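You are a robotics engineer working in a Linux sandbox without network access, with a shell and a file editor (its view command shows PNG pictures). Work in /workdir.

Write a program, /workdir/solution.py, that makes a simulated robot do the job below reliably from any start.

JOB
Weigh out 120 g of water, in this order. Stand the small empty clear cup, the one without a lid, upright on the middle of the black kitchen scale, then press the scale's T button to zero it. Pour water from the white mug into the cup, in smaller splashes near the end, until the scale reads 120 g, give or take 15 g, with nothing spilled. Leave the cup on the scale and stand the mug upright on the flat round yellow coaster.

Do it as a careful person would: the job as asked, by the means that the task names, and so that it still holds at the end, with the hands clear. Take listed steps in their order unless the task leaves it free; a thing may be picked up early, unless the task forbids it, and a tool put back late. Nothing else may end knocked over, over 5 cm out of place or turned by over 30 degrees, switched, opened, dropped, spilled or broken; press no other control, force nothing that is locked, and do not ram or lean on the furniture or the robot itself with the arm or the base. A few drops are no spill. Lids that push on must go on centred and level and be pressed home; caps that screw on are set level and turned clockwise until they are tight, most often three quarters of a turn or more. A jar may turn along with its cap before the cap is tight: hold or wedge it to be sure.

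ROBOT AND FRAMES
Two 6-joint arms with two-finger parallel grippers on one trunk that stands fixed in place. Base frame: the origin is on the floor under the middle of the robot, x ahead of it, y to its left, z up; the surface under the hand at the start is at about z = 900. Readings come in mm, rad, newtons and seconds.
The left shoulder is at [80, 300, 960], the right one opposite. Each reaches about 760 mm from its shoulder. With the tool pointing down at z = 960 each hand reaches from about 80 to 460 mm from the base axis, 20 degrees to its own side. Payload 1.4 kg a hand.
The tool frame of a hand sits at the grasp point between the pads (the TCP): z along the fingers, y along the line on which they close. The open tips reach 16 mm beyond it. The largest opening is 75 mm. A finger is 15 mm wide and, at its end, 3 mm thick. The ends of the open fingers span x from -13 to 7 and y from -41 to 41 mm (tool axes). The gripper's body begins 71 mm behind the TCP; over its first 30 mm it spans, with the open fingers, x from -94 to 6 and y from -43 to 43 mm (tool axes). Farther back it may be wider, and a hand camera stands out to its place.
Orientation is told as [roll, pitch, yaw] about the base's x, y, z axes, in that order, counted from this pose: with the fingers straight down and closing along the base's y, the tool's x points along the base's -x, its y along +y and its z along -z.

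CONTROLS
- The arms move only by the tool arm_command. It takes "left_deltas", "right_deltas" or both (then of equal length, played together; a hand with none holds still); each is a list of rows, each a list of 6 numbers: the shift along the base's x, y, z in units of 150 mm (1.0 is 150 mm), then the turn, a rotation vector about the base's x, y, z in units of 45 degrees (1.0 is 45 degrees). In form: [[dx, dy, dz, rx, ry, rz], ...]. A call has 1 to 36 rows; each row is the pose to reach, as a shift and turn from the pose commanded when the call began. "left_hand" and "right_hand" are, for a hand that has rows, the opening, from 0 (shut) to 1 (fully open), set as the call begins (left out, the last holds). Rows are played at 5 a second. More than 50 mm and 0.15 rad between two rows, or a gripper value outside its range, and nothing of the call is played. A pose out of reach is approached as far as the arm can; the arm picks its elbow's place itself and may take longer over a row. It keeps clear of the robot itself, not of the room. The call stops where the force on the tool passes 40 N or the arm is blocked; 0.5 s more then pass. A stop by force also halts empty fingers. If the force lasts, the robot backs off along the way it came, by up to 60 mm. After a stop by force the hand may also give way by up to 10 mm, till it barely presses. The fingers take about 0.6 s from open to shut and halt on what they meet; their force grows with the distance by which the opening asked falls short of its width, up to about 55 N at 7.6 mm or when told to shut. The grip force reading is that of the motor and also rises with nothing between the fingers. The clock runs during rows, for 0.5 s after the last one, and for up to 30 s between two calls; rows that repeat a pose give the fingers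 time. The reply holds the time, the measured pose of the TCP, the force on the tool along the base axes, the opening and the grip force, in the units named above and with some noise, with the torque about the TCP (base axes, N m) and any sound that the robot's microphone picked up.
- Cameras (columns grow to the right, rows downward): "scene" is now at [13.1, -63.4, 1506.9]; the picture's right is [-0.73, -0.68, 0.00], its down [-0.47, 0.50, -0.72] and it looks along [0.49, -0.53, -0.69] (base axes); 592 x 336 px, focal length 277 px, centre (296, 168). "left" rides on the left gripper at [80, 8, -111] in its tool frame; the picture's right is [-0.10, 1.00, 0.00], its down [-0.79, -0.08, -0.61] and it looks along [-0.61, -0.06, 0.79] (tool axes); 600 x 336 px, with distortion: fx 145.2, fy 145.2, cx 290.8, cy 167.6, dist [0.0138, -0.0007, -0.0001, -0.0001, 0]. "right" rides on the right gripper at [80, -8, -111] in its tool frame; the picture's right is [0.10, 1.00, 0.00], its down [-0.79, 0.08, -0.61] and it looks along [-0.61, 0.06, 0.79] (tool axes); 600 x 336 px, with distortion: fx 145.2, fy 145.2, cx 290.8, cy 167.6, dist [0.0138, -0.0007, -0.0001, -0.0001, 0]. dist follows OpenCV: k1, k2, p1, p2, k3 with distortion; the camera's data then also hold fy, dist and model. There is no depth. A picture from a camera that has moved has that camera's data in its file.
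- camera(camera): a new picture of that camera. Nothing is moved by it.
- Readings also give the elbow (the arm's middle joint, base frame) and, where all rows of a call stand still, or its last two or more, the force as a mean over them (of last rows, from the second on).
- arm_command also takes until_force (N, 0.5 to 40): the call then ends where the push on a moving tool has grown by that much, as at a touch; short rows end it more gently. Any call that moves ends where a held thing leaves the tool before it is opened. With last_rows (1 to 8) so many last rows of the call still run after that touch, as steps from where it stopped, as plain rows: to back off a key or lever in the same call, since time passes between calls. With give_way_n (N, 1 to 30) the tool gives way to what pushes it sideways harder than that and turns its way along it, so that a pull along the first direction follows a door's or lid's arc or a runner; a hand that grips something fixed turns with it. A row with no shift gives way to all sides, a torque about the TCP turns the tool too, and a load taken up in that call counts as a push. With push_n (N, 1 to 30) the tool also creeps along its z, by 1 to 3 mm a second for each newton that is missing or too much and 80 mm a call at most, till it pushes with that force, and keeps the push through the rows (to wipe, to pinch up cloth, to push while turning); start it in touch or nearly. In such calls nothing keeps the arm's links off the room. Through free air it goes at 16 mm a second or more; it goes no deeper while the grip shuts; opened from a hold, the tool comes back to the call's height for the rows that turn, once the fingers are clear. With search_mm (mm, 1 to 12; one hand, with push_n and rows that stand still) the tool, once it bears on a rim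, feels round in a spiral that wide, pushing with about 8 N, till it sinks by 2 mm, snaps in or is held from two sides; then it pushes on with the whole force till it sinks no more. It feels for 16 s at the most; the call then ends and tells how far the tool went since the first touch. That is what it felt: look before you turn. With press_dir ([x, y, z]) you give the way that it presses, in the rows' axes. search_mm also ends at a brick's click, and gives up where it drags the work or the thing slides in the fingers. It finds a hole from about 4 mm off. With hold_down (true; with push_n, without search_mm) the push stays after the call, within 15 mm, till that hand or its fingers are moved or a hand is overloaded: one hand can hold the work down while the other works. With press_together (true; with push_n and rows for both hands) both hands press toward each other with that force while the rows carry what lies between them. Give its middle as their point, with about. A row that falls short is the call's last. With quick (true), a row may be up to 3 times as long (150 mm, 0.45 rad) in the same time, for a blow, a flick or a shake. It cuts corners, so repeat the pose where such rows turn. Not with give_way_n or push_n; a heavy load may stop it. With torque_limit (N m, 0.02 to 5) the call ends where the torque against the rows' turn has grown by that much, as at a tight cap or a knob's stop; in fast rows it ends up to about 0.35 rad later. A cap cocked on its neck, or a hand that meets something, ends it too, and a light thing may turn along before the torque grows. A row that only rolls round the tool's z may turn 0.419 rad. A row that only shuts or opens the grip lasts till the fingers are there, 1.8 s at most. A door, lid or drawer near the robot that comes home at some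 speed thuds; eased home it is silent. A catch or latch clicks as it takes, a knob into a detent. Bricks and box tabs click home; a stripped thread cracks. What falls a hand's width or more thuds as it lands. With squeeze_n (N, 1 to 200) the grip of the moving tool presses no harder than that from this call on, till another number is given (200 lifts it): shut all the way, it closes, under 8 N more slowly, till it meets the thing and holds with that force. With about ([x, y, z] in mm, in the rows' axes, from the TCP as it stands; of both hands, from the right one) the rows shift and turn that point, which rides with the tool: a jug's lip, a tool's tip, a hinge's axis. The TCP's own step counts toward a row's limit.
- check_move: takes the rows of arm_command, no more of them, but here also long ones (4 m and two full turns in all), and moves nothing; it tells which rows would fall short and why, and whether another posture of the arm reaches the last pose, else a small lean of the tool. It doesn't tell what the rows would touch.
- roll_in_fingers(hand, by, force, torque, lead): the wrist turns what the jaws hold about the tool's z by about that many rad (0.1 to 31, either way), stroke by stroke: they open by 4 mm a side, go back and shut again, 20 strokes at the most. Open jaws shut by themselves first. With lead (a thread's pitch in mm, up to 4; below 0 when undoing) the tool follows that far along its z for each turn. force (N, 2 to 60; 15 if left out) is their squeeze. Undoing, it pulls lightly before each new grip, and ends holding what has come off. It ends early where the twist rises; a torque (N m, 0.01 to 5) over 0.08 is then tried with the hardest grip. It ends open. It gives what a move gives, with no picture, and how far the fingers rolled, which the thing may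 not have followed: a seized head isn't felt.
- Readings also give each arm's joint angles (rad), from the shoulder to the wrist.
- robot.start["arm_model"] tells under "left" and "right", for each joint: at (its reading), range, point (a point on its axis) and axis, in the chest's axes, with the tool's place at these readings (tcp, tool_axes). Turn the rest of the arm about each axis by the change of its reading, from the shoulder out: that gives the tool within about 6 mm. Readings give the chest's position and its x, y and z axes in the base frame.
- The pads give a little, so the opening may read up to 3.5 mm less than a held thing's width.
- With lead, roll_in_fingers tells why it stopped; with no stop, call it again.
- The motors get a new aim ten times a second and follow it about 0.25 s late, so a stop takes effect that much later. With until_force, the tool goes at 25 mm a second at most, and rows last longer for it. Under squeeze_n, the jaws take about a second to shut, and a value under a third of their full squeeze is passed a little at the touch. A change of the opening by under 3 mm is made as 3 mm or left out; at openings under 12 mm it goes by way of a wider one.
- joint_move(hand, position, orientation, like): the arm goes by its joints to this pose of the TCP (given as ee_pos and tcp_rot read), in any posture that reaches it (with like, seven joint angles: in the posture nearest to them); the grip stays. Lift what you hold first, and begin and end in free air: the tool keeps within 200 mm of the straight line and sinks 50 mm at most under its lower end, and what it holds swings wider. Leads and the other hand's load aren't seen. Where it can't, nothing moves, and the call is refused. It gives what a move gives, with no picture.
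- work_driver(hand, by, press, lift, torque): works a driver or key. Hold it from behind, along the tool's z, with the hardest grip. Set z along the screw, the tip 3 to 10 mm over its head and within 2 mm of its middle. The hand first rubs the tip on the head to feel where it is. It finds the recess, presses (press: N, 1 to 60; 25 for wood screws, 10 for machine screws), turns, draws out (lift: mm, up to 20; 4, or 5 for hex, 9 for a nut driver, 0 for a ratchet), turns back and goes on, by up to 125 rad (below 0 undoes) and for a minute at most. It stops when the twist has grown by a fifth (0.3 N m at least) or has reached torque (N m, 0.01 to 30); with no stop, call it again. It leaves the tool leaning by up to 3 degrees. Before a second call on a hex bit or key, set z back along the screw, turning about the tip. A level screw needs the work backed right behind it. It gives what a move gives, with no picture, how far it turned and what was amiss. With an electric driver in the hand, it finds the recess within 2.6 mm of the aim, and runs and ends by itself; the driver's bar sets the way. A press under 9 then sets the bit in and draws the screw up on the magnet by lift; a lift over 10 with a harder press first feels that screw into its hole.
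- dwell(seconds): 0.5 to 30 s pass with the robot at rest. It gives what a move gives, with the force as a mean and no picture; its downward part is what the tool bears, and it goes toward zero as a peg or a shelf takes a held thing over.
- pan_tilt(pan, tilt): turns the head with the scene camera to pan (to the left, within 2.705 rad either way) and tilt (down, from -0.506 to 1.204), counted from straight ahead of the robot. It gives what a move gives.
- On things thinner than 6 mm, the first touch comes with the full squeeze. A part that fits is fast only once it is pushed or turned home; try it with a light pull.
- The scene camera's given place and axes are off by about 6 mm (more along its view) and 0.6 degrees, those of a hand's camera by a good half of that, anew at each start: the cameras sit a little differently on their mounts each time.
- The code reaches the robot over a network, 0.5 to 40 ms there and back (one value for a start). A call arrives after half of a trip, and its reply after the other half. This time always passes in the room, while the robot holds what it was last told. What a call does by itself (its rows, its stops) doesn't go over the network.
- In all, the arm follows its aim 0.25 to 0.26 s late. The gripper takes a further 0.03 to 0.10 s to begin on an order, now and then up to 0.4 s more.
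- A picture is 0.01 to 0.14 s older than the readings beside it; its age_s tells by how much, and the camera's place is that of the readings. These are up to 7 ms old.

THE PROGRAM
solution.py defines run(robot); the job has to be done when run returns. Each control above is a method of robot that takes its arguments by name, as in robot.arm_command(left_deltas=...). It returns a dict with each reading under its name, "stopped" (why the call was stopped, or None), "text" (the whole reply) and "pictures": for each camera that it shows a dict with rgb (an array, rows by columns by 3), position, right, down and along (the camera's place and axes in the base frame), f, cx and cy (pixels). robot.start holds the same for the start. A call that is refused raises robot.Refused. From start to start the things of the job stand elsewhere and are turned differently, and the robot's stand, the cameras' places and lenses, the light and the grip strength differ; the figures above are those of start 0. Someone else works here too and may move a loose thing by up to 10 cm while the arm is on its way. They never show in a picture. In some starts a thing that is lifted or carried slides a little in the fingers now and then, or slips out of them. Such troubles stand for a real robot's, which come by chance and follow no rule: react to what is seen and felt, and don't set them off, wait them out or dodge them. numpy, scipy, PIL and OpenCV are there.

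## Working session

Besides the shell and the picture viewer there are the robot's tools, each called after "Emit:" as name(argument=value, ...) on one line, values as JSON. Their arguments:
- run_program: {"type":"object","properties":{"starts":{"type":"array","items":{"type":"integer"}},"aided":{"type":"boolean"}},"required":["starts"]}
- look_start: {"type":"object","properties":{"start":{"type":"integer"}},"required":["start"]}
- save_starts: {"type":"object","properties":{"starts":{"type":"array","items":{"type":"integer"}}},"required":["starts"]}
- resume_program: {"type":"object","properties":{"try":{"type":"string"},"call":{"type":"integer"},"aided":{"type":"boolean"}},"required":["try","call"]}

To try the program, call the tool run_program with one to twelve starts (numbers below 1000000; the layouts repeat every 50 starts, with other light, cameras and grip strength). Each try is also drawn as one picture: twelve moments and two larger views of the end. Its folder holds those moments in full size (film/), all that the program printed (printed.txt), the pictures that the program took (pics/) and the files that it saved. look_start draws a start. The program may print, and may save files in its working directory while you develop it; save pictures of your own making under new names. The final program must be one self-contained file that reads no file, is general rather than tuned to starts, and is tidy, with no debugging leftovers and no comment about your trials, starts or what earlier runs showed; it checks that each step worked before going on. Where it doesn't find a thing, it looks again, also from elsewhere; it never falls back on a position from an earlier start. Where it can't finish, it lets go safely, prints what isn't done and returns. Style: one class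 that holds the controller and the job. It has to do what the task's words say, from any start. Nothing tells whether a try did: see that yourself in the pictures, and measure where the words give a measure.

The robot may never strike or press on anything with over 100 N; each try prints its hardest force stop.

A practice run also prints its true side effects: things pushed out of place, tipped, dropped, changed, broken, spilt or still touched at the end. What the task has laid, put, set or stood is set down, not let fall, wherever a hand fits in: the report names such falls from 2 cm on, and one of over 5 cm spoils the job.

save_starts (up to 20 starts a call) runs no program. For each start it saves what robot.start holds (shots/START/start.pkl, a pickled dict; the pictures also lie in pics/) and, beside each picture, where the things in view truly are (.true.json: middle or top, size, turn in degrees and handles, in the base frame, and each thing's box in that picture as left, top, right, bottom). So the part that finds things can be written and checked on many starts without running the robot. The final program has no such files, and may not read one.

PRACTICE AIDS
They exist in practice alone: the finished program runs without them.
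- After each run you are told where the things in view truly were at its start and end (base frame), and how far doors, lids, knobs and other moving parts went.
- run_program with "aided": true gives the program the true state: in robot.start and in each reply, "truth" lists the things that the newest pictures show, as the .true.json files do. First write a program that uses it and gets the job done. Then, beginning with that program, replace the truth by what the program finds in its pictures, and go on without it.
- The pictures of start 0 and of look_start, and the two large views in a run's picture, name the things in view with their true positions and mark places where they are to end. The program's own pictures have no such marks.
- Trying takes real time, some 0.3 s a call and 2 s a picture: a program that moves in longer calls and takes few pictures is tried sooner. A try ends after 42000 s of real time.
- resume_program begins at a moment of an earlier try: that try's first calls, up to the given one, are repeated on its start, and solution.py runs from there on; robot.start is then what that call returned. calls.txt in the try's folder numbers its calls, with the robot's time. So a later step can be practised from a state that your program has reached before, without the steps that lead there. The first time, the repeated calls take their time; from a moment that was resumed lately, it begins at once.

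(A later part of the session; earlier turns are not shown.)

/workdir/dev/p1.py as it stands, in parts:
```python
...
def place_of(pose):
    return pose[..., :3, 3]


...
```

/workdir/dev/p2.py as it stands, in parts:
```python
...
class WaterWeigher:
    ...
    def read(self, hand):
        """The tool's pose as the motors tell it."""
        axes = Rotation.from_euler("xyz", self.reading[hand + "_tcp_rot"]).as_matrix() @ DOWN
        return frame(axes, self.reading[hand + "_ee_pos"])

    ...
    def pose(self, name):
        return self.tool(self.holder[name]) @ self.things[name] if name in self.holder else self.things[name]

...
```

View /tmp/m2.png

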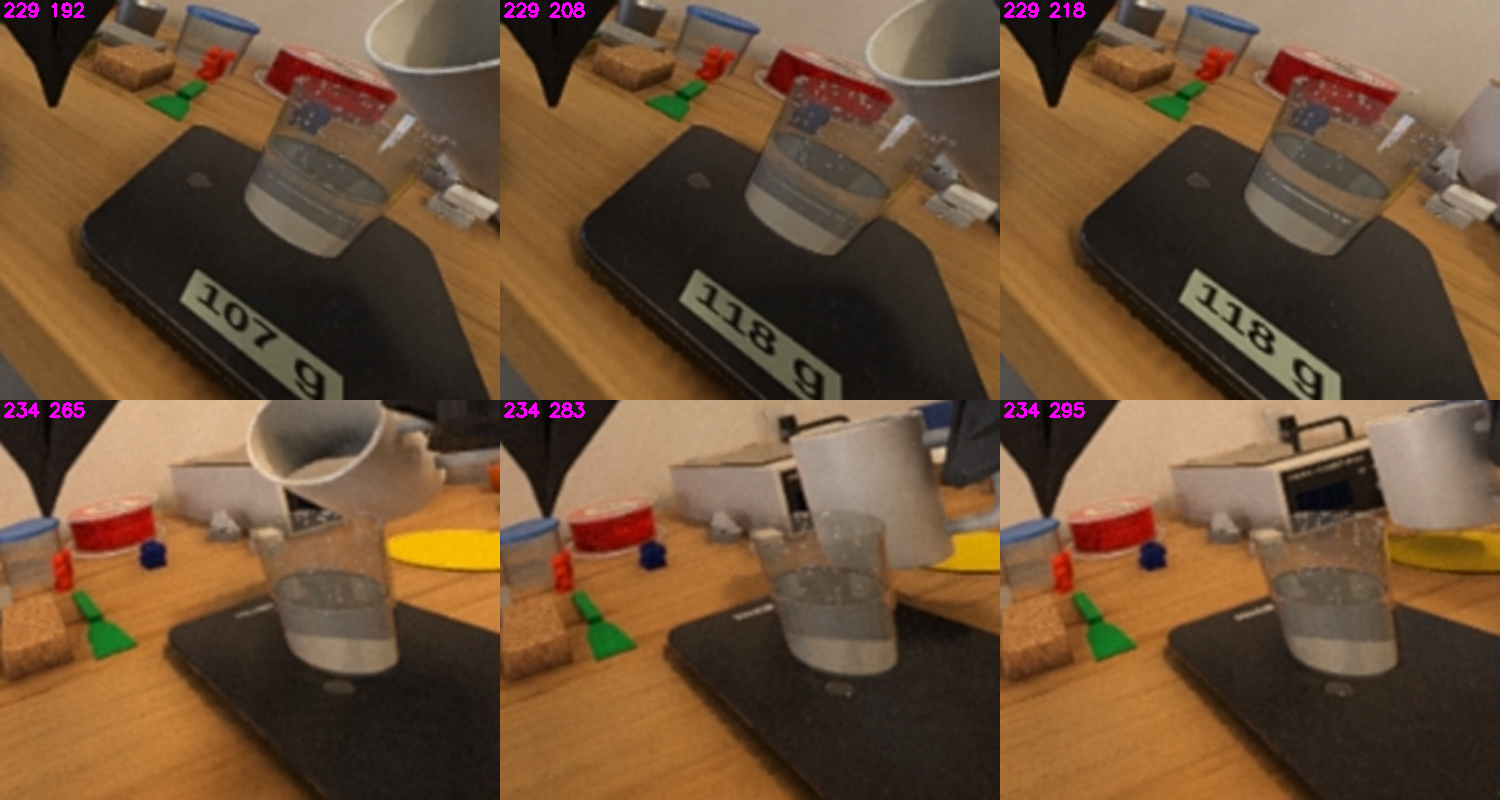

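```bash
cd /workdir && cmp solution.py bak/solution_run026.py && echo same; cat build; cat dev/wrap.py; cat dev/mv2.py; cat dev/sum.sh; sed -n 560,592p solution.py
```

```text
same
#!/bin/bash
# ./build final | ./build dev | ./build VARIANT
cd /workdir; cat dev/p1.py dev/p2.py dev/p3.py > solution.py
[ "$1" = final ] || { if [ -f dev/$1.py ]; then sed "/^#VARIANT/r dev/$1.py" dev/wrap.py; else cat dev/wrap.py; fi >> solution.py; }
python3 dev/lint.py && wc -l solution.py; rm -rf __pycache__

# ================= DEV WRAPPER =================
import pickle, traceback, time, sys
np.set_printoptions(precision=1,suppress=True,linewidth=220)
TN=dict(scale='kitchen scale',coaster='round coaster',mug='plastic mug',cup='rinsing cup')
_fit=fit_outline; LAST={}; MOVES=[]
def fit_outline(v,pose,shape,doubt,r):
    f=_fit(v,pose,shape,doubt,r); LAST['f']=f,pose; return f
class Proxy:
    def __init__(s,r): s.r=r; s.start=r.start; s.Refused=r.Refused; s.n=0; s.truth={}; s.fresh={}; s.t=0
    def __getattr__(s,k):
        def f(**kw):
            rep=getattr(s.r,k)(**kw)
            if k=='arm_command': MOVES.append((s.n+1,kw,{a:b for a,b in rep.items() if a not in('pictures','text')},{n:(h,s.w.things[n]) for n,h in s.w.holder.items()}))
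            s.n+=1; s.t=rep.get('time_s',s.t)
            for t in rep.get('truth') or []: s.truth[t['name']]=t; s.fresh[t['name']]=s.t
            if k=='camera': s.rgb=rep['pictures'][kw['camera']]['rgb']
            if rep.get('stopped'): print('!!STOP',s.n,rep['stopped'])
            return rep
        return f
class Dev(WaterWeigher):
    def log(s,*a): print('%3d %5.1f'%(s.robot.n,s.robot.t),*a)
    def snap(s,c):
        v=super().snap(c); v.n=s.robot.n; v.im=cv2.resize(np.ascontiguousarray(s.robot.rgb[:,:,::-1]),None,fx=2,fy=2,interpolation=cv2.INTER_CUBIC); v.txt=''; return v
    def draw(s,v,ok):
        f,p=LAST['f']
        if f:
            uv=project(v,apply(p@screw(f.twist),np.vstack([e.points for e in f.edges])))
            for q,h in zip(uv*2+.5,f.hits): cv2.circle(v.im,tuple(int(x) for x in q*16),18,((255,0,0) if ok else (255,255,0)) if h else (0,0,255),-1,cv2.LINE_AA,4)
        cv2.imwrite('o%03d_%s.jpg'%(v.n,v.camera),v.im if v.camera=='scene' else v.im[::-1,::-1],[cv2.IMWRITE_JPEG_QUALITY,80])
    def track(s,v,n,again=True):
        ok=super().track(v,n,again)
        if not again: v.txt+=' ~'; return ok
        pass; f,p=LAST['f']; s.draw(v,ok)
        if f: v.txt+=' %s%s%d/%d'%(n[:2],{True:'+',False:'-',None:'?'}[ok],f.met*100,f.surprise)
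        return ok
    def fit_fingers(s,v):
        super().fit_fingers(v); s.draw(v,True); v.txt+=' f%d%s'%(LAST['f'][0].hits.mean()*100,place_of(s.mount[v.camera]))
    def orient(s,v):
        a=s.tool(v.camera); LAST['f']=None,None; super().orient(v); d,r=between(a,s.tool(v.camera))
        if LAST['f'][0]: v.txt+=' o%d:%.0f/%.1f'%(100*share_met(LAST['f'][0]),norm(d),np.degrees(norm(r)))
    def least_doubt(s,n,steps,score):
        sc=[]
        def g(): sc.append(score()); return sc[-1]
        super().least_doubt(n,steps,g)
        if np.argmax(sc-0.09*np.arange(len(sc))): s.log('  LOOSE',n,np.round(sc,2).tolist())
    def errs(s):
        T=s.robot.truth; out=''
        if 'kitchen scale' not in T or 'scale' not in s.things: return out
        off=np.array(T['kitchen scale']['centre'])-place_of(s.pose('scale'))-[0,0,9]
        for n,c in (('cup',(0,0,42.5)),('mug',(-19.5,0,55))):
            if n in s.things and s.robot.fresh.get(TN[n])==s.robot.t:
                P=s.pose(n); out+=' %s%s'%(n,np.round(apply(P,np.array([c]))[0]+off-T[TN[n]]['centre']).astype(int))
                if n in s.holder: G=inv(s.things[n]); out+=' (%d %d %d)'%(G[0,3],G[2,3],np.degrees(np.arctan2(G[0,2],-G[2,2])))
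                if n in s.holder: out+=' tilt %.1f/%d'%(np.degrees(np.arccos(min(1,P[2,2]))),T[TN[n]]['tilt'])
                if n=='mug' and P[2,2]>.95: out+=' yaw%+d'%wrap(bearing(P[:3,0])-180-T[TN[n]]['yaw'])
        return out
    def look(s,*c):
        r=super().look(*c)
        if c==('scene',): return r
        if len(c)==1: c=('scene',)+c
        s.log('  look',' |'.join(k[0].upper()+s.views[k].txt for k in c),'  E',s.errs()); return r
    def settle(s,h,p,within=1.5):
        n=s.robot.n; r=super().settle(h,p,within); a,b=between(s.tool(h),p)
        if not r or max(norm(a),100*norm(b))>within: s.log('  settle',r,h,s.robot.n-n,a,np.degrees(b))
        return r
    def play(s,h,reads,*f,**o):
        r=super().play(h,reads,*f,**o)
        if len(reads)>7 and s.holder.get('mug')==h: a,b=between(s.read(h),reads[-1]); s.log('   trail',len(reads),a,np.degrees(b))
        if not r: a,b=between(s.read(h),reads[-1]); s.log('!!short',h,a,np.degrees(b))
        return r
    def travel(s,h,g,*a,**k):
        s.log(' travel',h,place_of(g).round(),'az %d pitch %d strain %.2f'%(bearing(g[:3,2]),np.degrees(np.arccos(-g[2,2])),posture(h,g).strain))
        return super().travel(h,g,*a,**k)
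    def carry(s,n,aim):
        g=aim(); s.log(' carry',n,place_of(g).round(),'az %d pitch %d strain %.2f'%(bearing(g[:3,2]),np.degrees(np.arccos(-g[2,2])),posture(s.holder[n],g).strain))
        r=super().carry(n,aim)
        if not r: s.log('!!carry',r)
        return r
    def let_go(s,n,*a,**k):
        t=s.robot.truth.get(TN[n]); s.log('let_go',n,t and (t['centre'],t['tilt'],t['foot_top_z']),s.reading[s.holder[n]+'_ft_force'])
        return super().let_go(n,*a,**k)
    def attempt(s,step):
        def g():
            try: step()
            except Exception: print('!!EXC',traceback.format_exc()[-600:]); raise
        return super().attempt(g)
    def shown(s,c):
        r=super().shown(c); s.log('  shown',c,r); return r
def _traced(name):
    def f(s,*a,**k):
        r=getattr(WaterWeigher,name)(s,*a,**k)
        s.log(name,[x for x in a if isinstance(x,(str,int,float))],'->',r,{'survey':lambda:s.views['scene'].txt+s.errs(),'pick':lambda:'gap %.1f'%s.gap(a[1])+s.errs(),'plan_splash':lambda:'in_mug %.0f'%s.in_mug,'find':lambda:r and place_of(s.pose(a[1]))}.get(name,str)()); return r
    setattr(Dev,name,f)
for _n in 'survey find pick set_down tare turn_mug plan_splash read_weight'.split(): _traced(_n)
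def layout(robot):
    T={t['name']:t for t in robot.start.get('truth') or []}
    return LAYOUTS.get(tuple(int(x) for x in T['kitchen scale pan']['top'][:2]+T['plastic mug']['centre'][:2])) if 'plastic mug' in T else None
LAYOUTS={(486,-359,228,-580):0,(548,90,446,-132):1,(598,90,484,-116):2,(598,140,497,-68):3,(548,90,474,-205):4,(598,90,621,-213):5,(548,90,442,-175):6,(548,140,459,-191):7,(548,90,476,-203):8,(548,90,539,-245):9,(548,-10,520,-303):10,(548,90,547,-216):11,(548,90,438,-84):12,(548,90,496,-194):13,(548,90,478,-77):14,(548,40,462,-171):15,(548,-10,454,-217):16,(598,-60,513,-229):17,(548,90,480,-187):18,(598,140,529,-63):19,(548,90,511,-214):20,(598,90,482,-87):21,(548,-10,511,-289):22,(548,-10,456,-206):23,(548,90,528,-162):24,(498,-60,431,-258):25,(598,-60,508,-250):26,(548,90,498,-232):27,(598,90,499,-131):28,(648,90,586,-213):29,(548,90,538,-222):30,(548,90,539,-188):31,(648,90,546,-231):32,(548,-10,458,-291):33,(598,-60,501,-326):34,(548,40,510,-303):35,(548,140,451,-157):36,(548,140,443,-43):37,(548,90,528,-94):38,(598,40,534,-272):39,(648,90,584,-87):40,(598,90,504,-150):41,(748,-10,662,-161):42,(648,-10,573,-228):43,(548,140,471,-164):44,(548,-10,469,-302):45,(598,90,529,-205):46,(548,90,483,-240):47,(548,40,455,-212):48,(548,140,472,-194):49}
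#VARIANT
def run(robot):
    t=time.process_time(); w=Dev(Proxy(robot)); w.robot.w=w; MOVES.append({a:b for a,b in robot.start.items() if a not in('pictures','text')})
    try: w.run(); w.log('END')
    except Exception: print('!!EXC',traceback.format_exc()[-700:])
    pickle.dump(MOVES,open('moves.pkl','wb'))
    print('cpu %.0f'%(time.process_time()-t),{h:np.degrees(e) for h,e in w.joint_error.items()}); print('\n'*2500)
import pickle,sys,numpy as np
np.set_printoptions(precision=1,suppress=True,linewidth=220)
M=pickle.load(open(f'/workdir/runs/{sys.argv[1]}/moves.pkl','rb')); h=sys.argv[2]; a,b=map(int,sys.argv[3:5]); prev=M[0]
for n,kw,r,held in M[1:]:
    if a<=n<=b and h+'_deltas' in kw:
        d=np.array(kw[h+'_deltas'])
        print(n,len(d),'cmd',d[-1,:3]*150,d[-1,3:]*45,'got',np.subtract(r[h+'_ee_pos'],prev[h+'_ee_pos']),'z',r[h+'_ee_pos'][2],'dq',(1000*np.subtract(r[h+'_joint angles'],prev[h+'_joint angles'])).round().astype(int),'F',r[h+'_ft_force'],r[h+'_moment'])
    prev=r
#!/bin/bash
for d in /workdir/runs/$(printf %03d $1)_start*; do echo "== $(basename $d)"; grep -E "${2:-!!|Error|pick|let_go|settle False|END|find .*False|shown .* None|strain (1|0\.9)}" $d/printed.txt | cut -c1-${3:-170}; done
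    slope = np.radians(np.maximum(tilt, 45))
    height = CUP_HEIGHT + CUP_RADIUS / np.tan(slope) + (9 + away + 20 * away * (1 - away)) / np.sin(slope)
    return (upright(cup, heading) @ shift(0, -side * 70 * away, height) @ spin(x=-side * np.asarray(tilt))
            @ shift(0, -side * MUG_RADIUS, -MUG_HEIGHT))


# ---------------------------------------------------------------- the job

STATES = ("scene", "left", "right", "left joints", "right joints", *SHAPES)
BLOCK = {name: slice(6 * i, 6 * i + 6) for i, name in enumerate(STATES)}
JOINT_ERROR = np.radians([1.0, 1.0, 1.3, 2.2, 1.6, 3.5])
JOINT_DRIFT = np.radians([0.15, 0.25, 0.3, 0.4, 0.3, 0.4])
JOINT_SAG = np.radians([0.1, 0.5, 0.6, 1.0, 0.4, 0.5])
MATCH = {"scale": 0.6, "coaster": 0.55, "mug": 0.5, "cup": 0.4}  # share of an outline that must be met
NUDGED = [0, 0, 0.08, 10, 10, 0]
CREPT, SWUNG, SLID = [0.01, 0.06, 0.01, 2.5, 0.3, 2.5], [0.02, 0.25, 0.02, 2, 0.5, 2], [0.03, 0.2, 0.03, 14, 1, 9]
TALL = ("cup", "mug")
YAWS = np.arange(0, 360, 3.0)
OPEN = 75.0
CUP_GRIPS = ((52, 48, 0, 0), (57, 48, 0, 0), (63, 56, 0, 0), (69, 64, 0, 0),  # pitch, height, back, lean
             (74, 72, 7, 0), (66, 72, 4, 7), (60, 72, 7, 14))
RIM_GRIPS = ((25, 16, 0), (35, 16, 2), (45, 16, 5), (52, 14, 7), (60, 10, 8), (66, 7, 9))  # pitch, depth, ahead
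HANDLE_GRIPS = ((60, 0), (65, 3), (70, 8), (74, 12))  # pitch, height over the handle's middle
BITE = 10.0  # how far the grasp point goes past the handle's bar
CUP_STAGES = ((90, 110), (81, 83), (72, 56), (62, 30))  # back, up
RIM_STAGES = ((55, 70), (30, 51), (4, 32))
HANDLE_STAGES = ((85, 105), (70, 75), (60, 48), (52, 22))
BUTTON_STAGES = ((20, 50), (0, 18))
CARRY_HEIGHT, HOVER_HEIGHT = 38.0, 22.0
WEIR = 0.63  # grams a second that run over the lip for each square mm of head


class WaterWeigher:
```

```bash
cd /workdir
sed -n 1,75p runs/027_start243/calls.txt | cut -c1-200; ls runs/027_start243/pics | grep png | head -40 | tr '\n' ' '; cat dev/ed.py; cat dev/w.sh; cat dev/ov.py
```

```text
1 2.2 s arm_command
2 6.4 s arm_command
3 6.4 s camera
4 8.4 s arm_command
5 11.8 s arm_command
6 11.8 s camera
7 13.0 s pan_tilt
8 13.0 s camera
9 20.0 s pan_tilt
10 20.0 s camera
11 20.6 s camera
12 25.0 s arm_command
13 26.4 s arm_command
14 26.4 s camera
15 26.5 s camera
16 28.1 s arm_command
17 29.5 s arm_command
18 29.5 s camera
19 29.6 s camera
20 31.1 s arm_command
21 31.2 s camera
22 31.2 s camera
23 32.8 s arm_command
24 32.8 s camera
25 32.9 s camera
26 34.3 s arm_command
27 35.4 s arm_command
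28 36.6 s arm_command
29 39.3 s arm_command
30 40.5 s arm_command
31 41.6 s arm_command
32 44.0 s arm_command
33 45.9 s arm_command
34 46.0 s camera
35 46.1 s camera
36 46.1 s camera
37 50.4 s arm_command
38 50.5 s camera
39 50.6 s camera
40 50.6 s camera
41 54.9 s arm_command
42 55.0 s camera
43 55.1 s camera
44 55.1 s camera
45 58.2 s arm_command
46 58.2 s camera
47 58.4 s camera
48 58.4 s camera
49 61.5 s arm_command
50 61.5 s camera
51 61.6 s camera
52 61.7 s camera
53 63.3 s arm_command
54 64.4 s arm_command
55 65.6 s arm_command
56 67.1 s arm_command
57 68.3 s arm_command
58 69.4 s arm_command
59 70.6 s arm_command
60 71.7 s arm_command
61 73.5 s arm_command
62 75.6 s arm_command
63 77.0 s arm_command
64 83.4 s arm_command
65 83.4 s camera
66 88.7 s arm_command
67 90.0 s arm_command
68 90.1 s camera
69 90.1 s camera
70 92.2 s arm_command
71 93.6 s arm_command
72 93.6 s camera
73 93.7 s camera
74 95.5 s arm_command
75 95.5 s camera
000_left.png 000_right.png 000_scene.png 004_left.png 008_right.png 010_scene.png 013_scene.png 014_scene.png 018_scene.png 019_left.png 022_scene.png 023_left.png 025_scene.png 026_left.png 028_scene.png 029_left.png 040_left.png 041_left.png 042_scene.png 044_left.png 045_left.png 046_scene.png 048_left.png 049_left.png 050_scene.png 052_left.png 053_left.png 054_scene.png 056_left.png 057_left.png 058_scene.png 074_scene.png 078_scene.png 079_right.png 082_scene.png 083_right.png 085_scene.png 086_right.png 099_right.png 102_scene.png def ed(f,*pairs):
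    f='/workdir/dev/'+f+'.py'; s=open(f).read()
    for a,b in zip(pairs[::2],pairs[1::2]):
        assert s.count(a)==1,(s.count(a),a)
        s=s.replace(a,b)
    open(f,'w').write(s)
def fn(f,text):
    """replace the def of the same name and indentation"""
    import re
    f='/workdir/dev/'+f+'.py'; s=open(f).read(); text=text.strip('\n')+'\n'
    m=re.match(r'( *)def (\w+)\(',text); ind,name=m.groups()
    m=re.search(r'^%sdef %s\(.*\n(?:(?:%s +.*)?\n)*'%(ind,name,ind),s,re.M); assert m,name
    old=m.group(0); tail='\n'*(len(old)-len(old.rstrip('\n'))-1)
    open(f,'w').write(s[:m.start()]+text+tail+s[m.end():])
#!/bin/bash
/workdir/dev/sum.sh $1 'read_weight \[|Done|Not done|Stopped' 120 | awk '/^==/{printf "\n%s ",$2;next}/read_weight/{printf "%s ",$NF;next}{printf "| %s",$0}'; echo
import sys,glob,cv2,numpy as np
from viz import grid
# ov.py COLS SCALE RUN_START:n,n,n ...
cols=int(sys.argv[1]); sc=float(sys.argv[2]); ims=[]
for a in sys.argv[3:]:
    r,ns=a.split(':'); r,s=r.split('_')
    for n in ns.split(','):
        f=glob.glob(f'/workdir/runs/{int(r):03d}_start{s}/o{int(n):03d}_*')[0]; im=cv2.imread(f)
        im=cv2.resize(im[170:470,400:850],(840,560),interpolation=cv2.INTER_CUBIC) if 'scene' in f else im[112:,180:1020]
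        im=cv2.resize(im,None,fx=sc,fy=sc,interpolation=cv2.INTER_AREA); cv2.putText(im,s+':'+n,(3,16),0,0.6,(255,0,255),2); ims.append(im)
cv2.imwrite('/tmp/m.png',grid(ims,cols))
```

```bash
cd /workdir && for d in runs/023_start* runs/024_start*; do echo "== $d"; grep -B3 -m1 "let_go cup" $d/printed.txt | cut -c1-210; done | head -120
```

```text
== runs/023_start112
== runs/023_start121
== runs/023_start138
== runs/023_start144
== runs/023_start146
== runs/023_start147
== runs/024_start142
 32  43.7  carry cup [ 710.   -7. 1018.] az -25 pitch 74 strain 1.10
 36  47.0   look L o65:5/0.6 sc+78/4 co-48/1 mu-46/0 cu+81/0 |S sc+100/0 co+100/0 mu+73/0 cu?31/0   E  cup[-5  0 -2] (-5 76 59) tilt 6.8/6 mug[ 0 -1  0] yaw+0
 40  50.5   look L o56:4/0.6 sc+72/0 co-52/2 mu-46/3 cu+52/0 |S sc+100/0 co+100/0 mu+73/0   E  cup[-9  1 -2] (-6 76 60) tilt 13.1/13 mug[ 0 -1  0] yaw+0
 46  58.5 let_go cup ([733.0, -1.0, 972.0], 14, [918.0, 1026.0]) [-7.3, 2.9, -1.3]
== runs/024_start146
 47  58.1   look L o72:0/0.2 sc+97/0 co+57/0 cu+77/0 |S sc+100/0 co+100/0 mu+88/0 cu+44/0   E  cup[2 0 0] (2 48 54) tilt 3.7/1 mug[-4 -2  0] yaw-1
 51  61.2   look L o76:1/0.1 sc+97/0 co+57/0 mu?45/0 cu+62/0 |S sc+88/0 co+100/0 mu+89/0 cu+50/0   E  cup[ 1  1 -1] (3 48 55) tilt 3.4/1 mug[-5 -2  0] yaw-1
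 55  64.3   look L o66:1/0.1 sc+97/0 co-51/0 mu+56/1 cu+64/0 |S co+100/0 mu+86/0 cu+100/0   E  cup[-2  1 -1] (3 48 54) tilt 0.7/2 mug[-5 -1  0] yaw-1
 59  69.6 let_go cup ([598.0, 87.0, 962.0], 2, [918.0, 1006.0]) [0.2, 0.3, 1.1]
== runs/024_start147
 33  43.4  carry cup [540.  86. 984.] az -24 pitch 51 strain 0.00
 37  46.8   look L o75:1/0.1 sc+97/0 co+55/0 cu+74/0 |S sc+95/0 co+100/0 mu+82/0 cu?33/0   E  cup[0 2 1] (0 44 52) tilt 2.9/2 mug[-2 -4  0] yaw+0
 41  50.2   look L o72:3/0.1 sc+100/0 co+57/0 mu-30/3 cu+84/0 |S co+96/0 mu+83/0   E  cup[-2  3  0] (0 44 52) tilt 1.5/1 mug[-3 -5  0] yaw+0
 47  58.0 let_go cup ([550.0, 86.0, 961.0], 2, [918.0, 1005.0]) [-0.1, -0.4, 1.8]
== runs/024_start151
 33  41.5   look L o74:2/0.2 sc+97/0 co-51/0 cu+72/0 |S sc+100/0 co+100/0 mu+88/0 cu+72/0   E  cup[-2 -1  2] (1 48 55) tilt 3.6/1 mug[ 1 -1  0] yaw+1
 37  44.5   look L o73:1/0.2 sc+97/0 co-51/0 cu+71/0 |S sc+95/0 co+100/0 mu+91/0 cu+64/0   E  cup[-3 -1  1] (1 48 55) tilt 2.5/1 mug[ 1 -1  0] yaw+1
 41  47.5   look L o70:1/0.2 sc+89/1 co+59/0 mu?45/0 cu+67/0 |S co+100/0 mu+88/0 cu+100/0   E  cup[ 0 -1  1] (1 48 55) tilt 0.4/3 mug[ 2 -1  0] yaw+1
 49  57.6 let_go cup ([548.0, 89.0, 962.0], 3, [917.0, 1007.0]) [-1.8, 0.6, 1.5]
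== runs/024_start153
 35  45.2  carry cup [608. 136. 993.] az -16 pitch 57 strain 0.00
 39  48.2   look L o73:2/0.3 sc+96/0 co-51/0 mu?47/0 cu+73/0 |S sc+100/0 co+100/0 mu+86/0 cu+55/0   E  cup[ 0 -2 -2] (2 52 57) tilt 2.7/2 mug[-2  1  0] yaw+0
 43  51.4   look L o67:3/0.3 sc+95/2 co+57/0 mu+57/0 cu+60/0 |S sc+91/0 co+100/0 mu+86/0 cu+81/0   E  cup[-3  0 -1] (2 52 56) tilt 0.7/5 mug[-2  1  0] yaw+0
 48  58.0 let_go cup ([602.0, 140.0, 963.0], 5, [916.0, 1009.0]) [-1.8, 1.1, 2.2]
== runs/024_start156
 42  54.9  carry cup [551.  93. 991.] az -21 pitch 53 strain 0.00
 46  58.0   look L o76:1/0.1 sc+100/0 co+57/1 cu+71/0 |S sc+100/0 co+97/0 mu+91/0 cu+85/0   E  cup[-2  1  1] (0 50 52) tilt 0.6/1 mug[ 0 -3  0] yaw-1
 50  61.2   look L o75:1/0.2 sc+100/0 co+57/0 mu+57/0 cu+89/0 |S co+100/0 mu+91/0 cu+100/0   E  cup[-2  0  1] (0 49 52) tilt 1.0/2 mug[ 0 -3  0] yaw-1
 54  66.6 let_go cup ([548.0, 88.0, 961.0], 1, [918.0, 1004.0]) [-0.8, -0.4, 2.2]
== runs/024_start159
 48  59.4   look L sc+100/0 cu+72/0 |S sc+100/0 co+100/0 mu+91/0 cu+66/0   E  cup[-5  2  0] (4 47 57) tilt 5.6/1 mug[13 17  0] yaw+60
 52  62.5   look L o70:1/0.3 sc+97/0 co+60/0 mu?43/0 cu+55/0 |S sc+91/0 co+100/0 mu+91/0 cu+43/0   E  cup[-3  1 -2] (5 48 58) tilt 4.7/2 mug[13 17  0] yaw+60
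 56  65.7   look L o76:1/0.2 sc+94/1 co+57/0 mu+77/0 cu+52/0 |S co+100/0 mu+91/0 cu+80/0   E  cup[-2  1 -1] (5 47 58) tilt 1.2/6 mug[13 17  0] yaw+60
 62  73.7 let_go cup ([549.0, 88.0, 964.0], 7, [916.0, 1012.0]) [0.2, 0.5, 2.4]
== runs/024_start161
 35  42.6   look L o74:2/0.1 sc+98/0 co+55/0 mu+65/0 cu+50/0 |S sc+100/0 co+100/0 mu+95/0 cu+100/0   E  cup[-1  0 -2] (2 47 53) tilt 1.6/0 mug[ -6 -10   0] yaw-35
 39  45.0   look L o75:1/0.1 sc+100/0 co+57/0 mu+68/0 cu+52/0 |S sc+100/0 co+100/0 mu+95/0 cu+83/0   E  cup[ 0  1 -1] (1 48 53) tilt 1.2/0 mug[ -6 -10   0] yaw-35
 43  47.7   look L o75:1/0.1 sc+98/0 co+59/0 mu+58/0 cu+57/0 |S co+100/0 mu+95/0 cu+100/0   E  cup[ 0  1 -2] (1 48 53) tilt 0.4/2 mug[ -6 -11   0] yaw-35
 49  55.2 let_go cup ([547.0, 87.0, 962.0], 2, [918.0, 1007.0]) [0.0, 0.2, 1.8]
== runs/024_start163
 35  43.9   look L o71:0/0.1 sc+100/0 co-48/0 cu+74/0 |S sc+100/0 co+100/0 mu+63/0 cu+81/0   E  cup[-6  3 -1] (3 49 55) tilt 3.8/1 mug[ 5 -4  0] yaw+0
 39  46.8   look L o75:1/0.1 sc+100/0 co-46/0 mu+65/1 cu+55/0 |S sc+95/0 co+100/0 mu+60/0 cu+42/0   E  cup[-4  2 -1] (3 50 57) tilt 3.5/2 mug[ 5 -4  0] yaw+0
 43  49.8   look L o70:1/0.1 sc+100/0 co-48/0 mu-46/2 ~ cu-42/0 |S co+100/0 mu+61/0   E  cup[-3  2  0] (3 50 57) tilt 0.5/5 mug[ 5 -4  0] yaw+0
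 47  55.3 let_go cup ([550.0, 88.0, 963.0], 5, [917.0, 1009.0]) [-0.1, 0.0, 2.0]
== runs/024_start166
 50  59.5   LOOSE left joints [0.66, 0.76]
 50  59.5   look L o75:5/0.4 sc+100/0 co+71/0 mu-42/1 cu+75/0 |S sc+92/0 co+100/0 mu+80/0 cu?35/0   E  cup[-1  3  2] (2 50 53) tilt 1.3/1 mug[ 1 -2  0] yaw+0
 54  62.7   look L o68:2/0.1 sc+98/0 co+67/1 mu-49/1 cu+67/0 |S sc+100/0 co+100/0 mu+82/0 cu+43/0   E  cup[-1  2 -1] (5 51 53) tilt 1.1/5 mug[ 1 -2  0] yaw+0
 59  69.4 let_go cup ([548.0, -13.0, 963.0], 6, [917.0, 1009.0]) [2.0, -1.9, 2.1]
== runs/024_start167
 37  45.7   look L o71:1/0.3 sc+83/0 co+67/0 mu-38/0 cu+76/0 |S sc+100/0 co+100/0 mu+92/0 cu+69/0   E  cup[-7  0 -1] (2 59 65) tilt 2.5/0 mug[ 4 -4  0] yaw+1
 41  48.9   look L o61:2/0.3 sc+76/0 co+57/0 mu-36/1 cu+67/0 |S sc+100/0 co+100/0 mu+94/0 cu+41/0   E  cup[-4  4  0] (2 59 64) tilt 1.2/1 mug[ 4 -4  0] yaw+1
 45  52.4   look L o52:0/0.0 sc+85/0 co-48/0 mu-42/2 cu+69/0 |S sc+100/0 co+100/0 mu+95/0 cu+100/0   E  cup[-1  3  1] (0 58 65) tilt 0.9/1 mug[ 4 -4  0] yaw+1
 51  59.8 let_go cup ([598.0, -63.0, 962.0], 3, [917.0, 1007.0]) [-0.1, 0.6, 0.7]
== runs/024_start172
 46  59.1  carry cup [552. -19. 990.] az -33 pitch 53 strain 0.00
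 50  62.0   look L o77:2/0.2 sc+100/1 co-51/0 mu+71/0 cu+73/0 |S sc+96/0 co+100/0 mu+60/0 cu+83/0   E  cup[ 0 -2  0] (2 50 53) tilt 1.5/0 mug[ 0 -4  0] yaw-1
 54  64.9   look L o75:2/0.2 sc+88/2 co-53/0 mu+81/0 cu+82/0 |S sc+100/0 co+100/0 mu+64/0 cu+100/0   E  cup[-1 -2  0] (2 50 54) tilt 0.5/1 mug[ 0 -3  0] yaw+0
 58  70.5 let_go cup ([550.0, -10.0, 961.0], 1, [918.0, 1005.0]) [-1.4, 0.8, 0.6]
```

```bash
cd /workdir && cat > dev/land.py <<'E'
def _pour(s):
    s.in_cup=120
Dev.pour=_pour; Dev.tare=lambda s:None
_sd=Dev.set_down; _pl=Dev.play
def _set_down(s,n,*a,**k):
    s.landing=n; r=_sd(s,n,*a,**k); s.landing=None; return r
def _play(s,h,reads,*f,**o):
    r=_pl(s,h,reads,*f,**o); n=getattr(s,'landing',None)
    if n:
        t=s.robot.truth.get(TN[n]); P=s.pose(n)
        s.log('    L',sys._getframe(1).f_code.co_name,sys._getframe(2).f_code.co_name,'est',place_of(P).round(),'true',t and (t['centre'],t['tilt'],t['foot_top_z'][0]),'cmd-read',place_of(s.drive[h].commanded-s.read(h)).round(),'F',s.reading[h+'_ft_force'])
    return r
Dev.set_down=_set_down; Dev.play=_play
_tm=Dev.take_mug
def _take(s):
    h=_tm(s); s.in_mug=s.in_mug or 330; return h
Dev.take_mug=_take
E
./build land; ls runs | tail -2
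```

```text
1622 solution.py
027_start247
027_start292
```

Emit:
run_program(starts=[243,240,226,232,229,234,207,217], aided=true)

```text
start 243: the program ran to its end; ended at 166 s after 133 calls; force stops 0; side effects: none; picture: runs/028_start243/film.png
truly, at the start (base frame, mm): rinsing cup middle [529.0, 272.0, 943.0], turned -1.0 degrees; kitchen scale pan top [648.0, -10.0, 918.0], turned -90.0 degrees; kitchen scale tare button middle [544.0, -65.0, 919.0], slid to -0.0 (shut 0.0, open 2.0); plastic mug middle [573.0, -228.0, 955.0], turned -110.0 degrees; round coaster middle [749.0, -202.0, 902.0], turned -60.0 degrees; kitchen scale middle [630.0, -10.0, 909.0], turned -90.0 degrees; gear bearing middle [760.0, -400.0, 907.0], turned -90.0 degrees; chick figurine middle [772.0, 380.0, 920.0], turned -60.0 degrees; fox figurine middle [767.0, 429.0, 925.0], turned -100.0 degrees; sponge middle [800.0, 290.0, 916.0]; penguin figurine middle [769.0, 489.0, 927.0], turned -70.0 degrees; sanding block middle [820.0, 180.0, 915.0], turned -2.0 degrees
truly, at the end (base frame, mm): rinsing cup middle [662.0, -17.0, 961.0], turned -26.0 degrees; kitchen scale pan top [648.0, -10.0, 918.0], turned -90.0 degrees; kitchen scale tare button middle [544.0, -65.0, 919.0], slid to -0.0 (shut 0.0, open 2.0); plastic mug middle [735.0, -201.0, 959.0], turned -172.0 degrees; round coaster middle [749.0, -202.0, 902.0], turned -60.0 degrees
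truly, parts that move: kitchen scale tare button slides from 0 (shut) to 2 (open) mm: -0 at the start, -0 to -0 on the way, -0 at the end; dryer heat dial turns from -45 (shut) to 45 (open) degrees: -45 at the start, -45 to -45 on the way, -45 at the end; dryer start button slides from 0 (shut) to 2 (open) mm: -0 at the start, -0 to -0 on the way, -0 at the end; green gear turns from 0 (shut) to 360 (open) degrees: -0 at the start, -0 to -0 on the way, -0 at the end; green gear turns from 0 (shut) to 360 (open) degrees: -0 at the start, -0 to -0 on the way, -0 at the end; green sun gear turns from 0 (shut) to 360 (open) degrees: 0 at the start, 0 to 0 on the way, 0 at the end; green gear turns from 0 (shut) to 360 (open) degrees: -0 at the start, -0 to -0 on the way, -0 at the end; green gear turns from 0 (shut) to 360 (open) degrees: -0 at the start, -0 to -0 on the way, -0 at the end

start 240: the program ran to its end; ended at 147 s after 116 calls; force stops 0; side effects: none; picture: runs/028_start240/film.png
truly, at the start (base frame, mm): rinsing cup middle [595.0, 242.0, 943.0], turned 96.0 degrees; kitchen scale pan top [648.0, 90.0, 918.0], turned -90.0 degrees; kitchen scale tare button middle [544.0, 35.0, 919.0], slid to -0.0 (shut 0.0, open 2.0); plastic mug middle [584.0, -87.0, 955.0], turned -113.0 degrees; round coaster middle [777.0, -185.0, 902.0], turned -101.0 degrees; kitchen scale middle [630.0, 90.0, 909.0], turned -90.0 degrees; gear bearing middle [760.0, -300.0, 907.0], turned -90.0 degrees; sorting tray middle [787.0, -430.0, 917.0], turned -90.0 degrees; sponge middle [800.0, 390.0, 916.0]; chick figurine middle [772.0, 480.0, 920.0], turned -60.0 degrees; sanding block middle [820.0, 280.0, 915.0], turned -2.0 degrees; fox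 figurine middle [767.0, 529.0, 925.0], turned -100.0 degrees; plastic scraper middle [825.0, 212.0, 906.0], turned -90.0 degrees
truly, at the end (base frame, mm): rinsing cup middle [650.0, 89.0, 961.0], turned 87.0 degrees; kitchen scale pan top [648.0, 90.0, 918.0], turned -90.0 degrees; plastic mug middle [770.0, -184.0, 959.0], turned -172.0 degrees; round coaster middle [778.0, -185.0, 902.0], turned -101.0 degrees
truly, parts that move: kitchen scale tare button slides from 0 (shut) to 2 (open) mm: -0 at the start, -0 to -0 on the way, -0 at the end; dryer heat dial turns from -45 (shut) to 45 (open) degrees: -45 at the start, -45 to -45 on the way, -45 at the end; green sun gear turns from 0 (shut) to 360 (open) degrees: 0 at the start, 0 to 0 on the way, 0 at the end; dryer start button slides from 0 (shut) to 2 (open) mm: -0 at the start, -0 to -0 on the way, -0 at the end; dryer power switch slides from 0 (shut) to 9 (open) mm: 0 at the start, 0 to 0 on the way, 0 at the end; dryer lid turns from 0 (shut) to 100 (open) degrees: -0 at the start, -0 to -0 on the way, -0 at the end; green gear turns from 0 (shut) to 360 (open) degrees: -0 at the start, -0 to -0 on the way, -0 at the end; green gear turns from 0 (shut) to 360 (open) degrees: -0 at the start, -0 to -0 on the way, -0 at the end

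start 226: the program ran to its end; ended at 119 s after 97 calls; force stops 0; side effects: none; picture: runs/028_start226/film.png
truly, at the start (base frame, mm): rinsing cup middle [498.0, 196.0, 943.0], turned 70.0 degrees; kitchen scale pan top [598.0, -60.0, 918.0], turned -90.0 degrees; kitchen scale tare button middle [494.0, -115.0, 919.0], slid to -0.0 (shut 0.0, open 2.0); plastic mug middle [508.0, -250.0, 955.0], turned -139.0 degrees; round coaster middle [701.0, -310.0, 902.0], turned -92.0 degrees; chick figurine middle [722.0, 330.0, 920.0], turned -60.0 degrees; fox figurine middle [717.0, 379.0, 925.0], turned -100.0 degrees; penguin figurine middle [719.0, 439.0, 927.0], turned -70.0 degrees; sponge middle [750.0, 240.0, 916.0]; kitchen scale middle [580.0, -60.0, 909.0], turned -90.0 degrees; gnome figurine middle [722.0, 495.0, 937.0], turned -105.0 degrees; owl figurine middle [718.0, 549.0, 930.0], turned -80.0 degrees; sanding block middle [770.0, 130.0, 915.0], turned -2.0 degrees; gear bearing middle [710.0, -450.0, 907.0], turned -90.0 degrees
truly, at the end (base frame, mm): rinsing cup middle [601.0, -62.0, 961.0], turned 44.0 degrees; kitchen scale pan top [598.0, -60.0, 918.0], turned -90.0 degrees; kitchen scale tare button middle [494.0, -115.0, 919.0], slid to -0.0 (shut 0.0, open 2.0); plastic mug middle [689.0, -307.0, 959.0], turned 178.0 degrees; round coaster middle [701.0, -310.0, 902.0], turned -92.0 degrees
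truly, parts that move: kitchen scale tare button slides from 0 (shut) to 2 (open) mm: -0 at the start, -0 to -0 on the way, -0 at the end; dryer heat dial turns from -45 (shut) to 45 (open) degrees: -45 at the start, -45 to -45 on the way, -45 at the end; green gear turns from 0 (shut) to 360 (open) degrees: -0 at the start, -0 to -0 on the way, -0 at the end; green gear turns from 0 (shut) to 360 (open) degrees: -0 at the start, -0 to -0 on the way, -0 at the end; green sun gear turns from 0 (shut) to 360 (open) degrees: 0 at the start, 0 to 0 on the way, 0 at the end; green gear turns from 0 (shut) to 360 (open) degrees: -0 at the start, -0 to -0 on the way, -0 at the end; green gear turns from 0 (shut) to 360 (open) degrees: -0 at the start, -0 to -0 on the way, -0 at the end; dryer start button slides from 0 (shut) to 2 (open) mm: -0 at the start, -0 to -0 on the way, -0 at the end

start 232: the program ran to its end; ended at 149 s after 122 calls; force stops 0; side effects: none; picture: runs/028_start232/film.png
truly, at the start (base frame, mm): rinsing cup middle [555.0, 271.0, 943.0], turned -168.0 degrees; kitchen scale pan top [648.0, 90.0, 918.0], turned -90.0 degrees; kitchen scale tare button middle [544.0, 35.0, 919.0], slid to -0.0 (shut 0.0, open 2.0); plastic mug middle [546.0, -231.0, 955.0], turned -173.0 degrees; round coaster middle [695.0, -92.0, 902.0], turned -99.0 degrees; kitchen scale middle [630.0, 90.0, 909.0], turned -90.0 degrees; sponge middle [800.0, 390.0, 916.0]; chick figurine middle [772.0, 480.0, 920.0], turned -60.0 degrees; sanding block middle [820.0, 280.0, 915.0], turned -2.0 degrees; fox figurine middle [767.0, 529.0, 925.0], turned -100.0 degrees; plastic scraper middle [825.0, 212.0, 906.0], turned -90.0 degrees
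truly, at the end (base frame, mm): rinsing cup middle [651.0, 86.0, 961.0], turned -170.0 degrees; kitchen scale pan top [648.0, 90.0, 918.0], turned -90.0 degrees; plastic mug middle [681.0, -96.0, 959.0], turned -162.0 degrees; round coaster middle [695.0, -92.0, 902.0], turned -99.0 degrees
truly, parts that move: kitchen scale tare button slides from 0 (shut) to 2 (open) mm: -0 at the start, -0 to -0 on the way, -0 at the end; dryer heat dial turns from -45 (shut) to 45 (open) degrees: -45 at the start, -45 to -45 on the way, -45 at the end; green gear turns from 0 (shut) to 360 (open) degrees: -0 at the start, -0 to -0 on the way, -0 at the end; dryer start button slides from 0 (shut) to 2 (open) mm: -0 at the start, -0 to -0 on the way, -0 at the end; dryer power switch slides from 0 (shut) to 9 (open) mm: 0 at the start, 0 to 0 on the way, 0 at the end; dryer lid turns from 0 (shut) to 100 (open) degrees: -0 at the start, -0 to -0 on the way, -0 at the end; green sun gear turns from 0 (shut) to 360 (open) degrees: 0 at the start, 0 to 0 on the way, 0 at the end; green gear turns from 0 (shut) to 360 (open) degrees: -0 at the start, -0 to -0 on the way, -0 at the end

start 229: the program ran to its end; ended at 166 s after 129 calls; force stops 0; side effects: none; picture: runs/028_start229/film.png
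truly, at the start (base frame, mm): rinsing cup middle [523.0, 321.0, 943.0], turned 21.0 degrees; kitchen scale pan top [648.0, 90.0, 918.0], turned -90.0 degrees; kitchen scale tare button middle [544.0, 35.0, 919.0], slid to -0.0 (shut 0.0, open 2.0); plastic mug middle [586.0, -213.0, 955.0], turned -42.0 degrees; round coaster middle [750.0, -111.0, 902.0], turned 6.0 degrees; gear bearing middle [760.0, -300.0, 907.0], turned -90.0 degrees; kitchen scale middle [630.0, 90.0, 909.0], turned -90.0 degrees; sorting tray middle [787.0, -430.0, 917.0], turned -90.0 degrees
truly, at the end (base frame, mm): rinsing cup middle [660.0, 87.0, 961.0], turned 10.0 degrees; kitchen scale pan top [648.0, 90.0, 918.0], turned -90.0 degrees; plastic mug middle [730.0, -115.0, 959.0], turned -166.0 degrees; round coaster middle [750.0, -111.0, 902.0], turned 6.0 degrees
truly, parts that move: kitchen scale tare button slides from 0 (shut) to 2 (open) mm: -0 at the start, -0 to -0 on the way, -0 at the end; dryer heat dial turns from -45 (shut) to 45 (open) degrees: -45 at the start, -45 to -45 on the way, -45 at the end; green sun gear turns from 0 (shut) to 360 (open) degrees: 0 at the start, 0 to 0 on the way, 0 at the end; dryer start button slides from 0 (shut) to 2 (open) mm: -0 at the start, -0 to -0 on the way, -0 at the end; dryer power switch slides from 0 (shut) to 9 (open) mm: 0 at the start, 0 to 0 on the way, 0 at the end; green gear turns from 0 (shut) to 360 (open) degrees: -0 at the start, -0 to -0 on the way, -0 at the end; green gear turns from 0 (shut) to 360 (open) degrees: -0 at the start, -0 to -0 on the way, -0 at the end; dryer lid turns from 0 (shut) to 100 (open) degrees: -0 at the start, -0 to -0 on the way, -0 at the end

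start 234: the program ran to its end; ended at 175 s after 133 calls; force stops 0; side effects: none; picture: runs/028_start234/film.png
truly, at the start (base frame, mm): rinsing cup middle [498.0, 213.0, 943.0], turned 110.0 degrees; kitchen scale pan top [598.0, -60.0, 918.0], turned -90.0 degrees; kitchen scale tare button middle [494.0, -115.0, 919.0], slid to -0.0 (shut 0.0, open 2.0); plastic mug middle [501.0, -326.0, 955.0], turned -18.0 degrees; round coaster middle [686.0, -295.0, 902.0], turned 112.0 degrees; kitchen scale middle [580.0, -60.0, 909.0], turned -90.0 degrees; chick figurine middle [722.0, 330.0, 920.0], turned -60.0 degrees; fox figurine middle [717.0, 379.0, 925.0], turned -100.0 degrees; gear bearing middle [710.0, -450.0, 907.0], turned -90.0 degrees; penguin figurine middle [719.0, 439.0, 927.0], turned -70.0 degrees; sponge middle [750.0, 240.0, 916.0]
truly, at the end (base frame, mm): rinsing cup middle [602.0, -64.0, 961.0], turned 85.0 degrees; kitchen scale pan top [598.0, -60.0, 918.0], turned -90.0 degrees; kitchen scale tare button middle [494.0, -115.0, 919.0], slid to -0.0 (shut 0.0, open 2.0); plastic mug middle [671.0, -294.0, 959.0], turned -179.0 degrees; round coaster middle [686.0, -295.0, 902.0], turned 112.0 degrees
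truly, parts that move: kitchen scale tare button slides from 0 (shut) to 2 (open) mm: -0 at the start, -0 to -0 on the way, -0 at the end; dryer heat dial turns from -45 (shut) to 45 (open) degrees: -45 at the start, -45 to -45 on the way, -45 at the end; green sun gear turns from 0 (shut) to 360 (open) degrees: 0 at the start, 0 to 0 on the way, 0 at the end; dryer start button slides from 0 (shut) to 2 (open) mm: -0 at the start, -0 to -0 on the way, -0 at the end; dryer power switch slides from 0 (shut) to 9 (open) mm: 0 at the start, 0 to 0 on the way, 0 at the end; green gear turns from 0 (shut) to 360 (open) degrees: -0 at the start, -0 to -0 on the way, -0 at the end; green gear turns from 0 (shut) to 360 (open) degrees: -0 at the start, -0 to -0 on the way, -0 at the end; green gear turns from 0 (shut) to 360 (open) degrees: -0 at the start, -0 to -0 on the way, -0 at the end

start 207: the program ran to its end; ended at 154 s after 123 calls; force stops 0; side effects: none; picture: runs/028_start207/film.png
truly, at the start (base frame, mm): rinsing cup middle [501.0, 336.0, 943.0], turned 90.0 degrees; kitchen scale pan top [548.0, 140.0, 918.0], turned -90.0 degrees; kitchen scale tare button middle [444.0, 85.0, 919.0], slid to -0.0 (shut 0.0, open 2.0); plastic mug middle [459.0, -191.0, 955.0], turned -97.0 degrees; round coaster middle [616.0, -120.0, 902.0], turned 146.0 degrees; gear bearing middle [660.0, -250.0, 907.0], turned -90.0 degrees; sorting tray middle [687.0, -380.0, 917.0], turned -90.0 degrees; fox figurine middle [667.0, 579.0, 925.0], turned -100.0 degrees; chick figurine middle [672.0, 530.0, 920.0], turned -60.0 degrees; penguin figurine middle [669.0, 639.0, 927.0], turned -70.0 degrees; gnome figurine middle [672.0, 695.0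, 937.0], turned -105.0 degrees; owl figurine middle [668.0, 749.0, 930.0], turned -80.0 degrees; sponge middle [700.0, 440.0, 916.0]
truly, at the end (base frame, mm): rinsing cup middle [550.0, 136.0, 961.0], turned 65.0 degrees; kitchen scale pan top [548.0, 140.0, 918.0], turned -90.0 degrees; kitchen scale tare button middle [444.0, 85.0, 919.0], slid to -0.0 (shut 0.0, open 2.0); plastic mug middle [602.0, -123.0, 959.0], turned -162.0 degrees; round coaster middle [616.0, -120.0, 902.0], turned 146.0 degrees
truly, parts that move: kitchen scale tare button slides from 0 (shut) to 2 (open) mm: -0 at the start, -0 to -0 on the way, -0 at the end; dryer heat dial turns from -45 (shut) to 45 (open) degrees: -45 at the start, -45 to -45 on the way, -45 at the end; green gear turns from 0 (shut) to 360 (open) degrees: -0 at the start, -0 to -0 on the way, -0 at the end; green gear turns from 0 (shut) to 360 (open) degrees: -0 at the start, -0 to -0 on the way, -0 at the end; green sun gear turns from 0 (shut) to 360 (open) degrees: 0 at the start, 0 to 0 on the way, 0 at the end; green gear turns from 0 (shut) to 360 (open) degrees: -0 at the start, -0 to -0 on the way, -0 at the end; green gear turns from 0 (shut) to 360 (open) degrees: -0 at the start, -0 to -0 on the way, -0 at the end; green gear turns from 0 (shut) to 360 (open) degrees: -0 at the start, -0 to -0 on the way, -0 at the end

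start 217: the program ran to its end; ended at 155 s after 124 calls; force stops 0; side effects: none; picture: runs/028_start217/film.png
truly, at the start (base frame, mm): rinsing cup middle [508.0, 234.0, 943.0], turned -55.0 degrees; kitchen scale pan top [598.0, -60.0, 918.0], turned -90.0 degrees; kitchen scale tare button middle [494.0, -115.0, 919.0], slid to -0.0 (shut 0.0, open 2.0); plastic mug middle [513.0, -229.0, 955.0], turned -77.0 degrees; round coaster middle [699.0, -320.0, 902.0], turned 58.0 degrees; kitchen scale middle [580.0, -60.0, 909.0], turned -90.0 degrees; chick figurine middle [722.0, 330.0, 920.0], turned -60.0 degrees; fox figurine middle [717.0, 379.0, 925.0], turned -100.0 degrees; gear bearing middle [710.0, -450.0, 907.0], turned -90.0 degrees; penguin figurine middle [719.0, 439.0, 927.0], turned -70.0 degrees; sponge middle [750.0, 240.0, 916.0]
truly, at the end (base frame, mm): rinsing cup middle [601.0, -63.0, 961.0], turned -85.0 degrees; kitchen scale pan top [598.0, -60.0, 918.0], turned -90.0 degrees; kitchen scale tare button middle [494.0, -115.0, 919.0], slid to -0.0 (shut 0.0, open 2.0); plastic mug middle [691.0, -316.0, 959.0], turned 178.0 degrees; round coaster middle [699.0, -320.0, 902.0], turned 58.0 degrees
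truly, parts that move: kitchen scale tare button slides from 0 (shut) to 2 (open) mm: -0 at the start, -0 to -0 on the way, -0 at the end; dryer heat dial turns from -45 (shut) to 45 (open) degrees: -45 at the start, -45 to -45 on the way, -45 at the end; green gear turns from 0 (shut) to 360 (open) degrees: -0 at the start, -0 to -0 on the way, -0 at the end; green gear turns from 0 (shut) to 360 (open) degrees: -0 at the start, -0 to -0 on the way, -0 at the end; green sun gear turns from 0 (shut) to 360 (open) degrees: 0 at the start, 0 to 0 on the way, 0 at the end; green gear turns from 0 (shut) to 360 (open) degrees: -0 at the start, -0 to -0 on the way, -0 at the end; green gear turns from 0 (shut) to 360 (open) degrees: -0 at the start, -0 to -0 on the way, -0 at the end; green gear turns from 0 (shut) to 360 (open) degrees: -0 at the start, -0 to -0 on the way, -0 at the end
```

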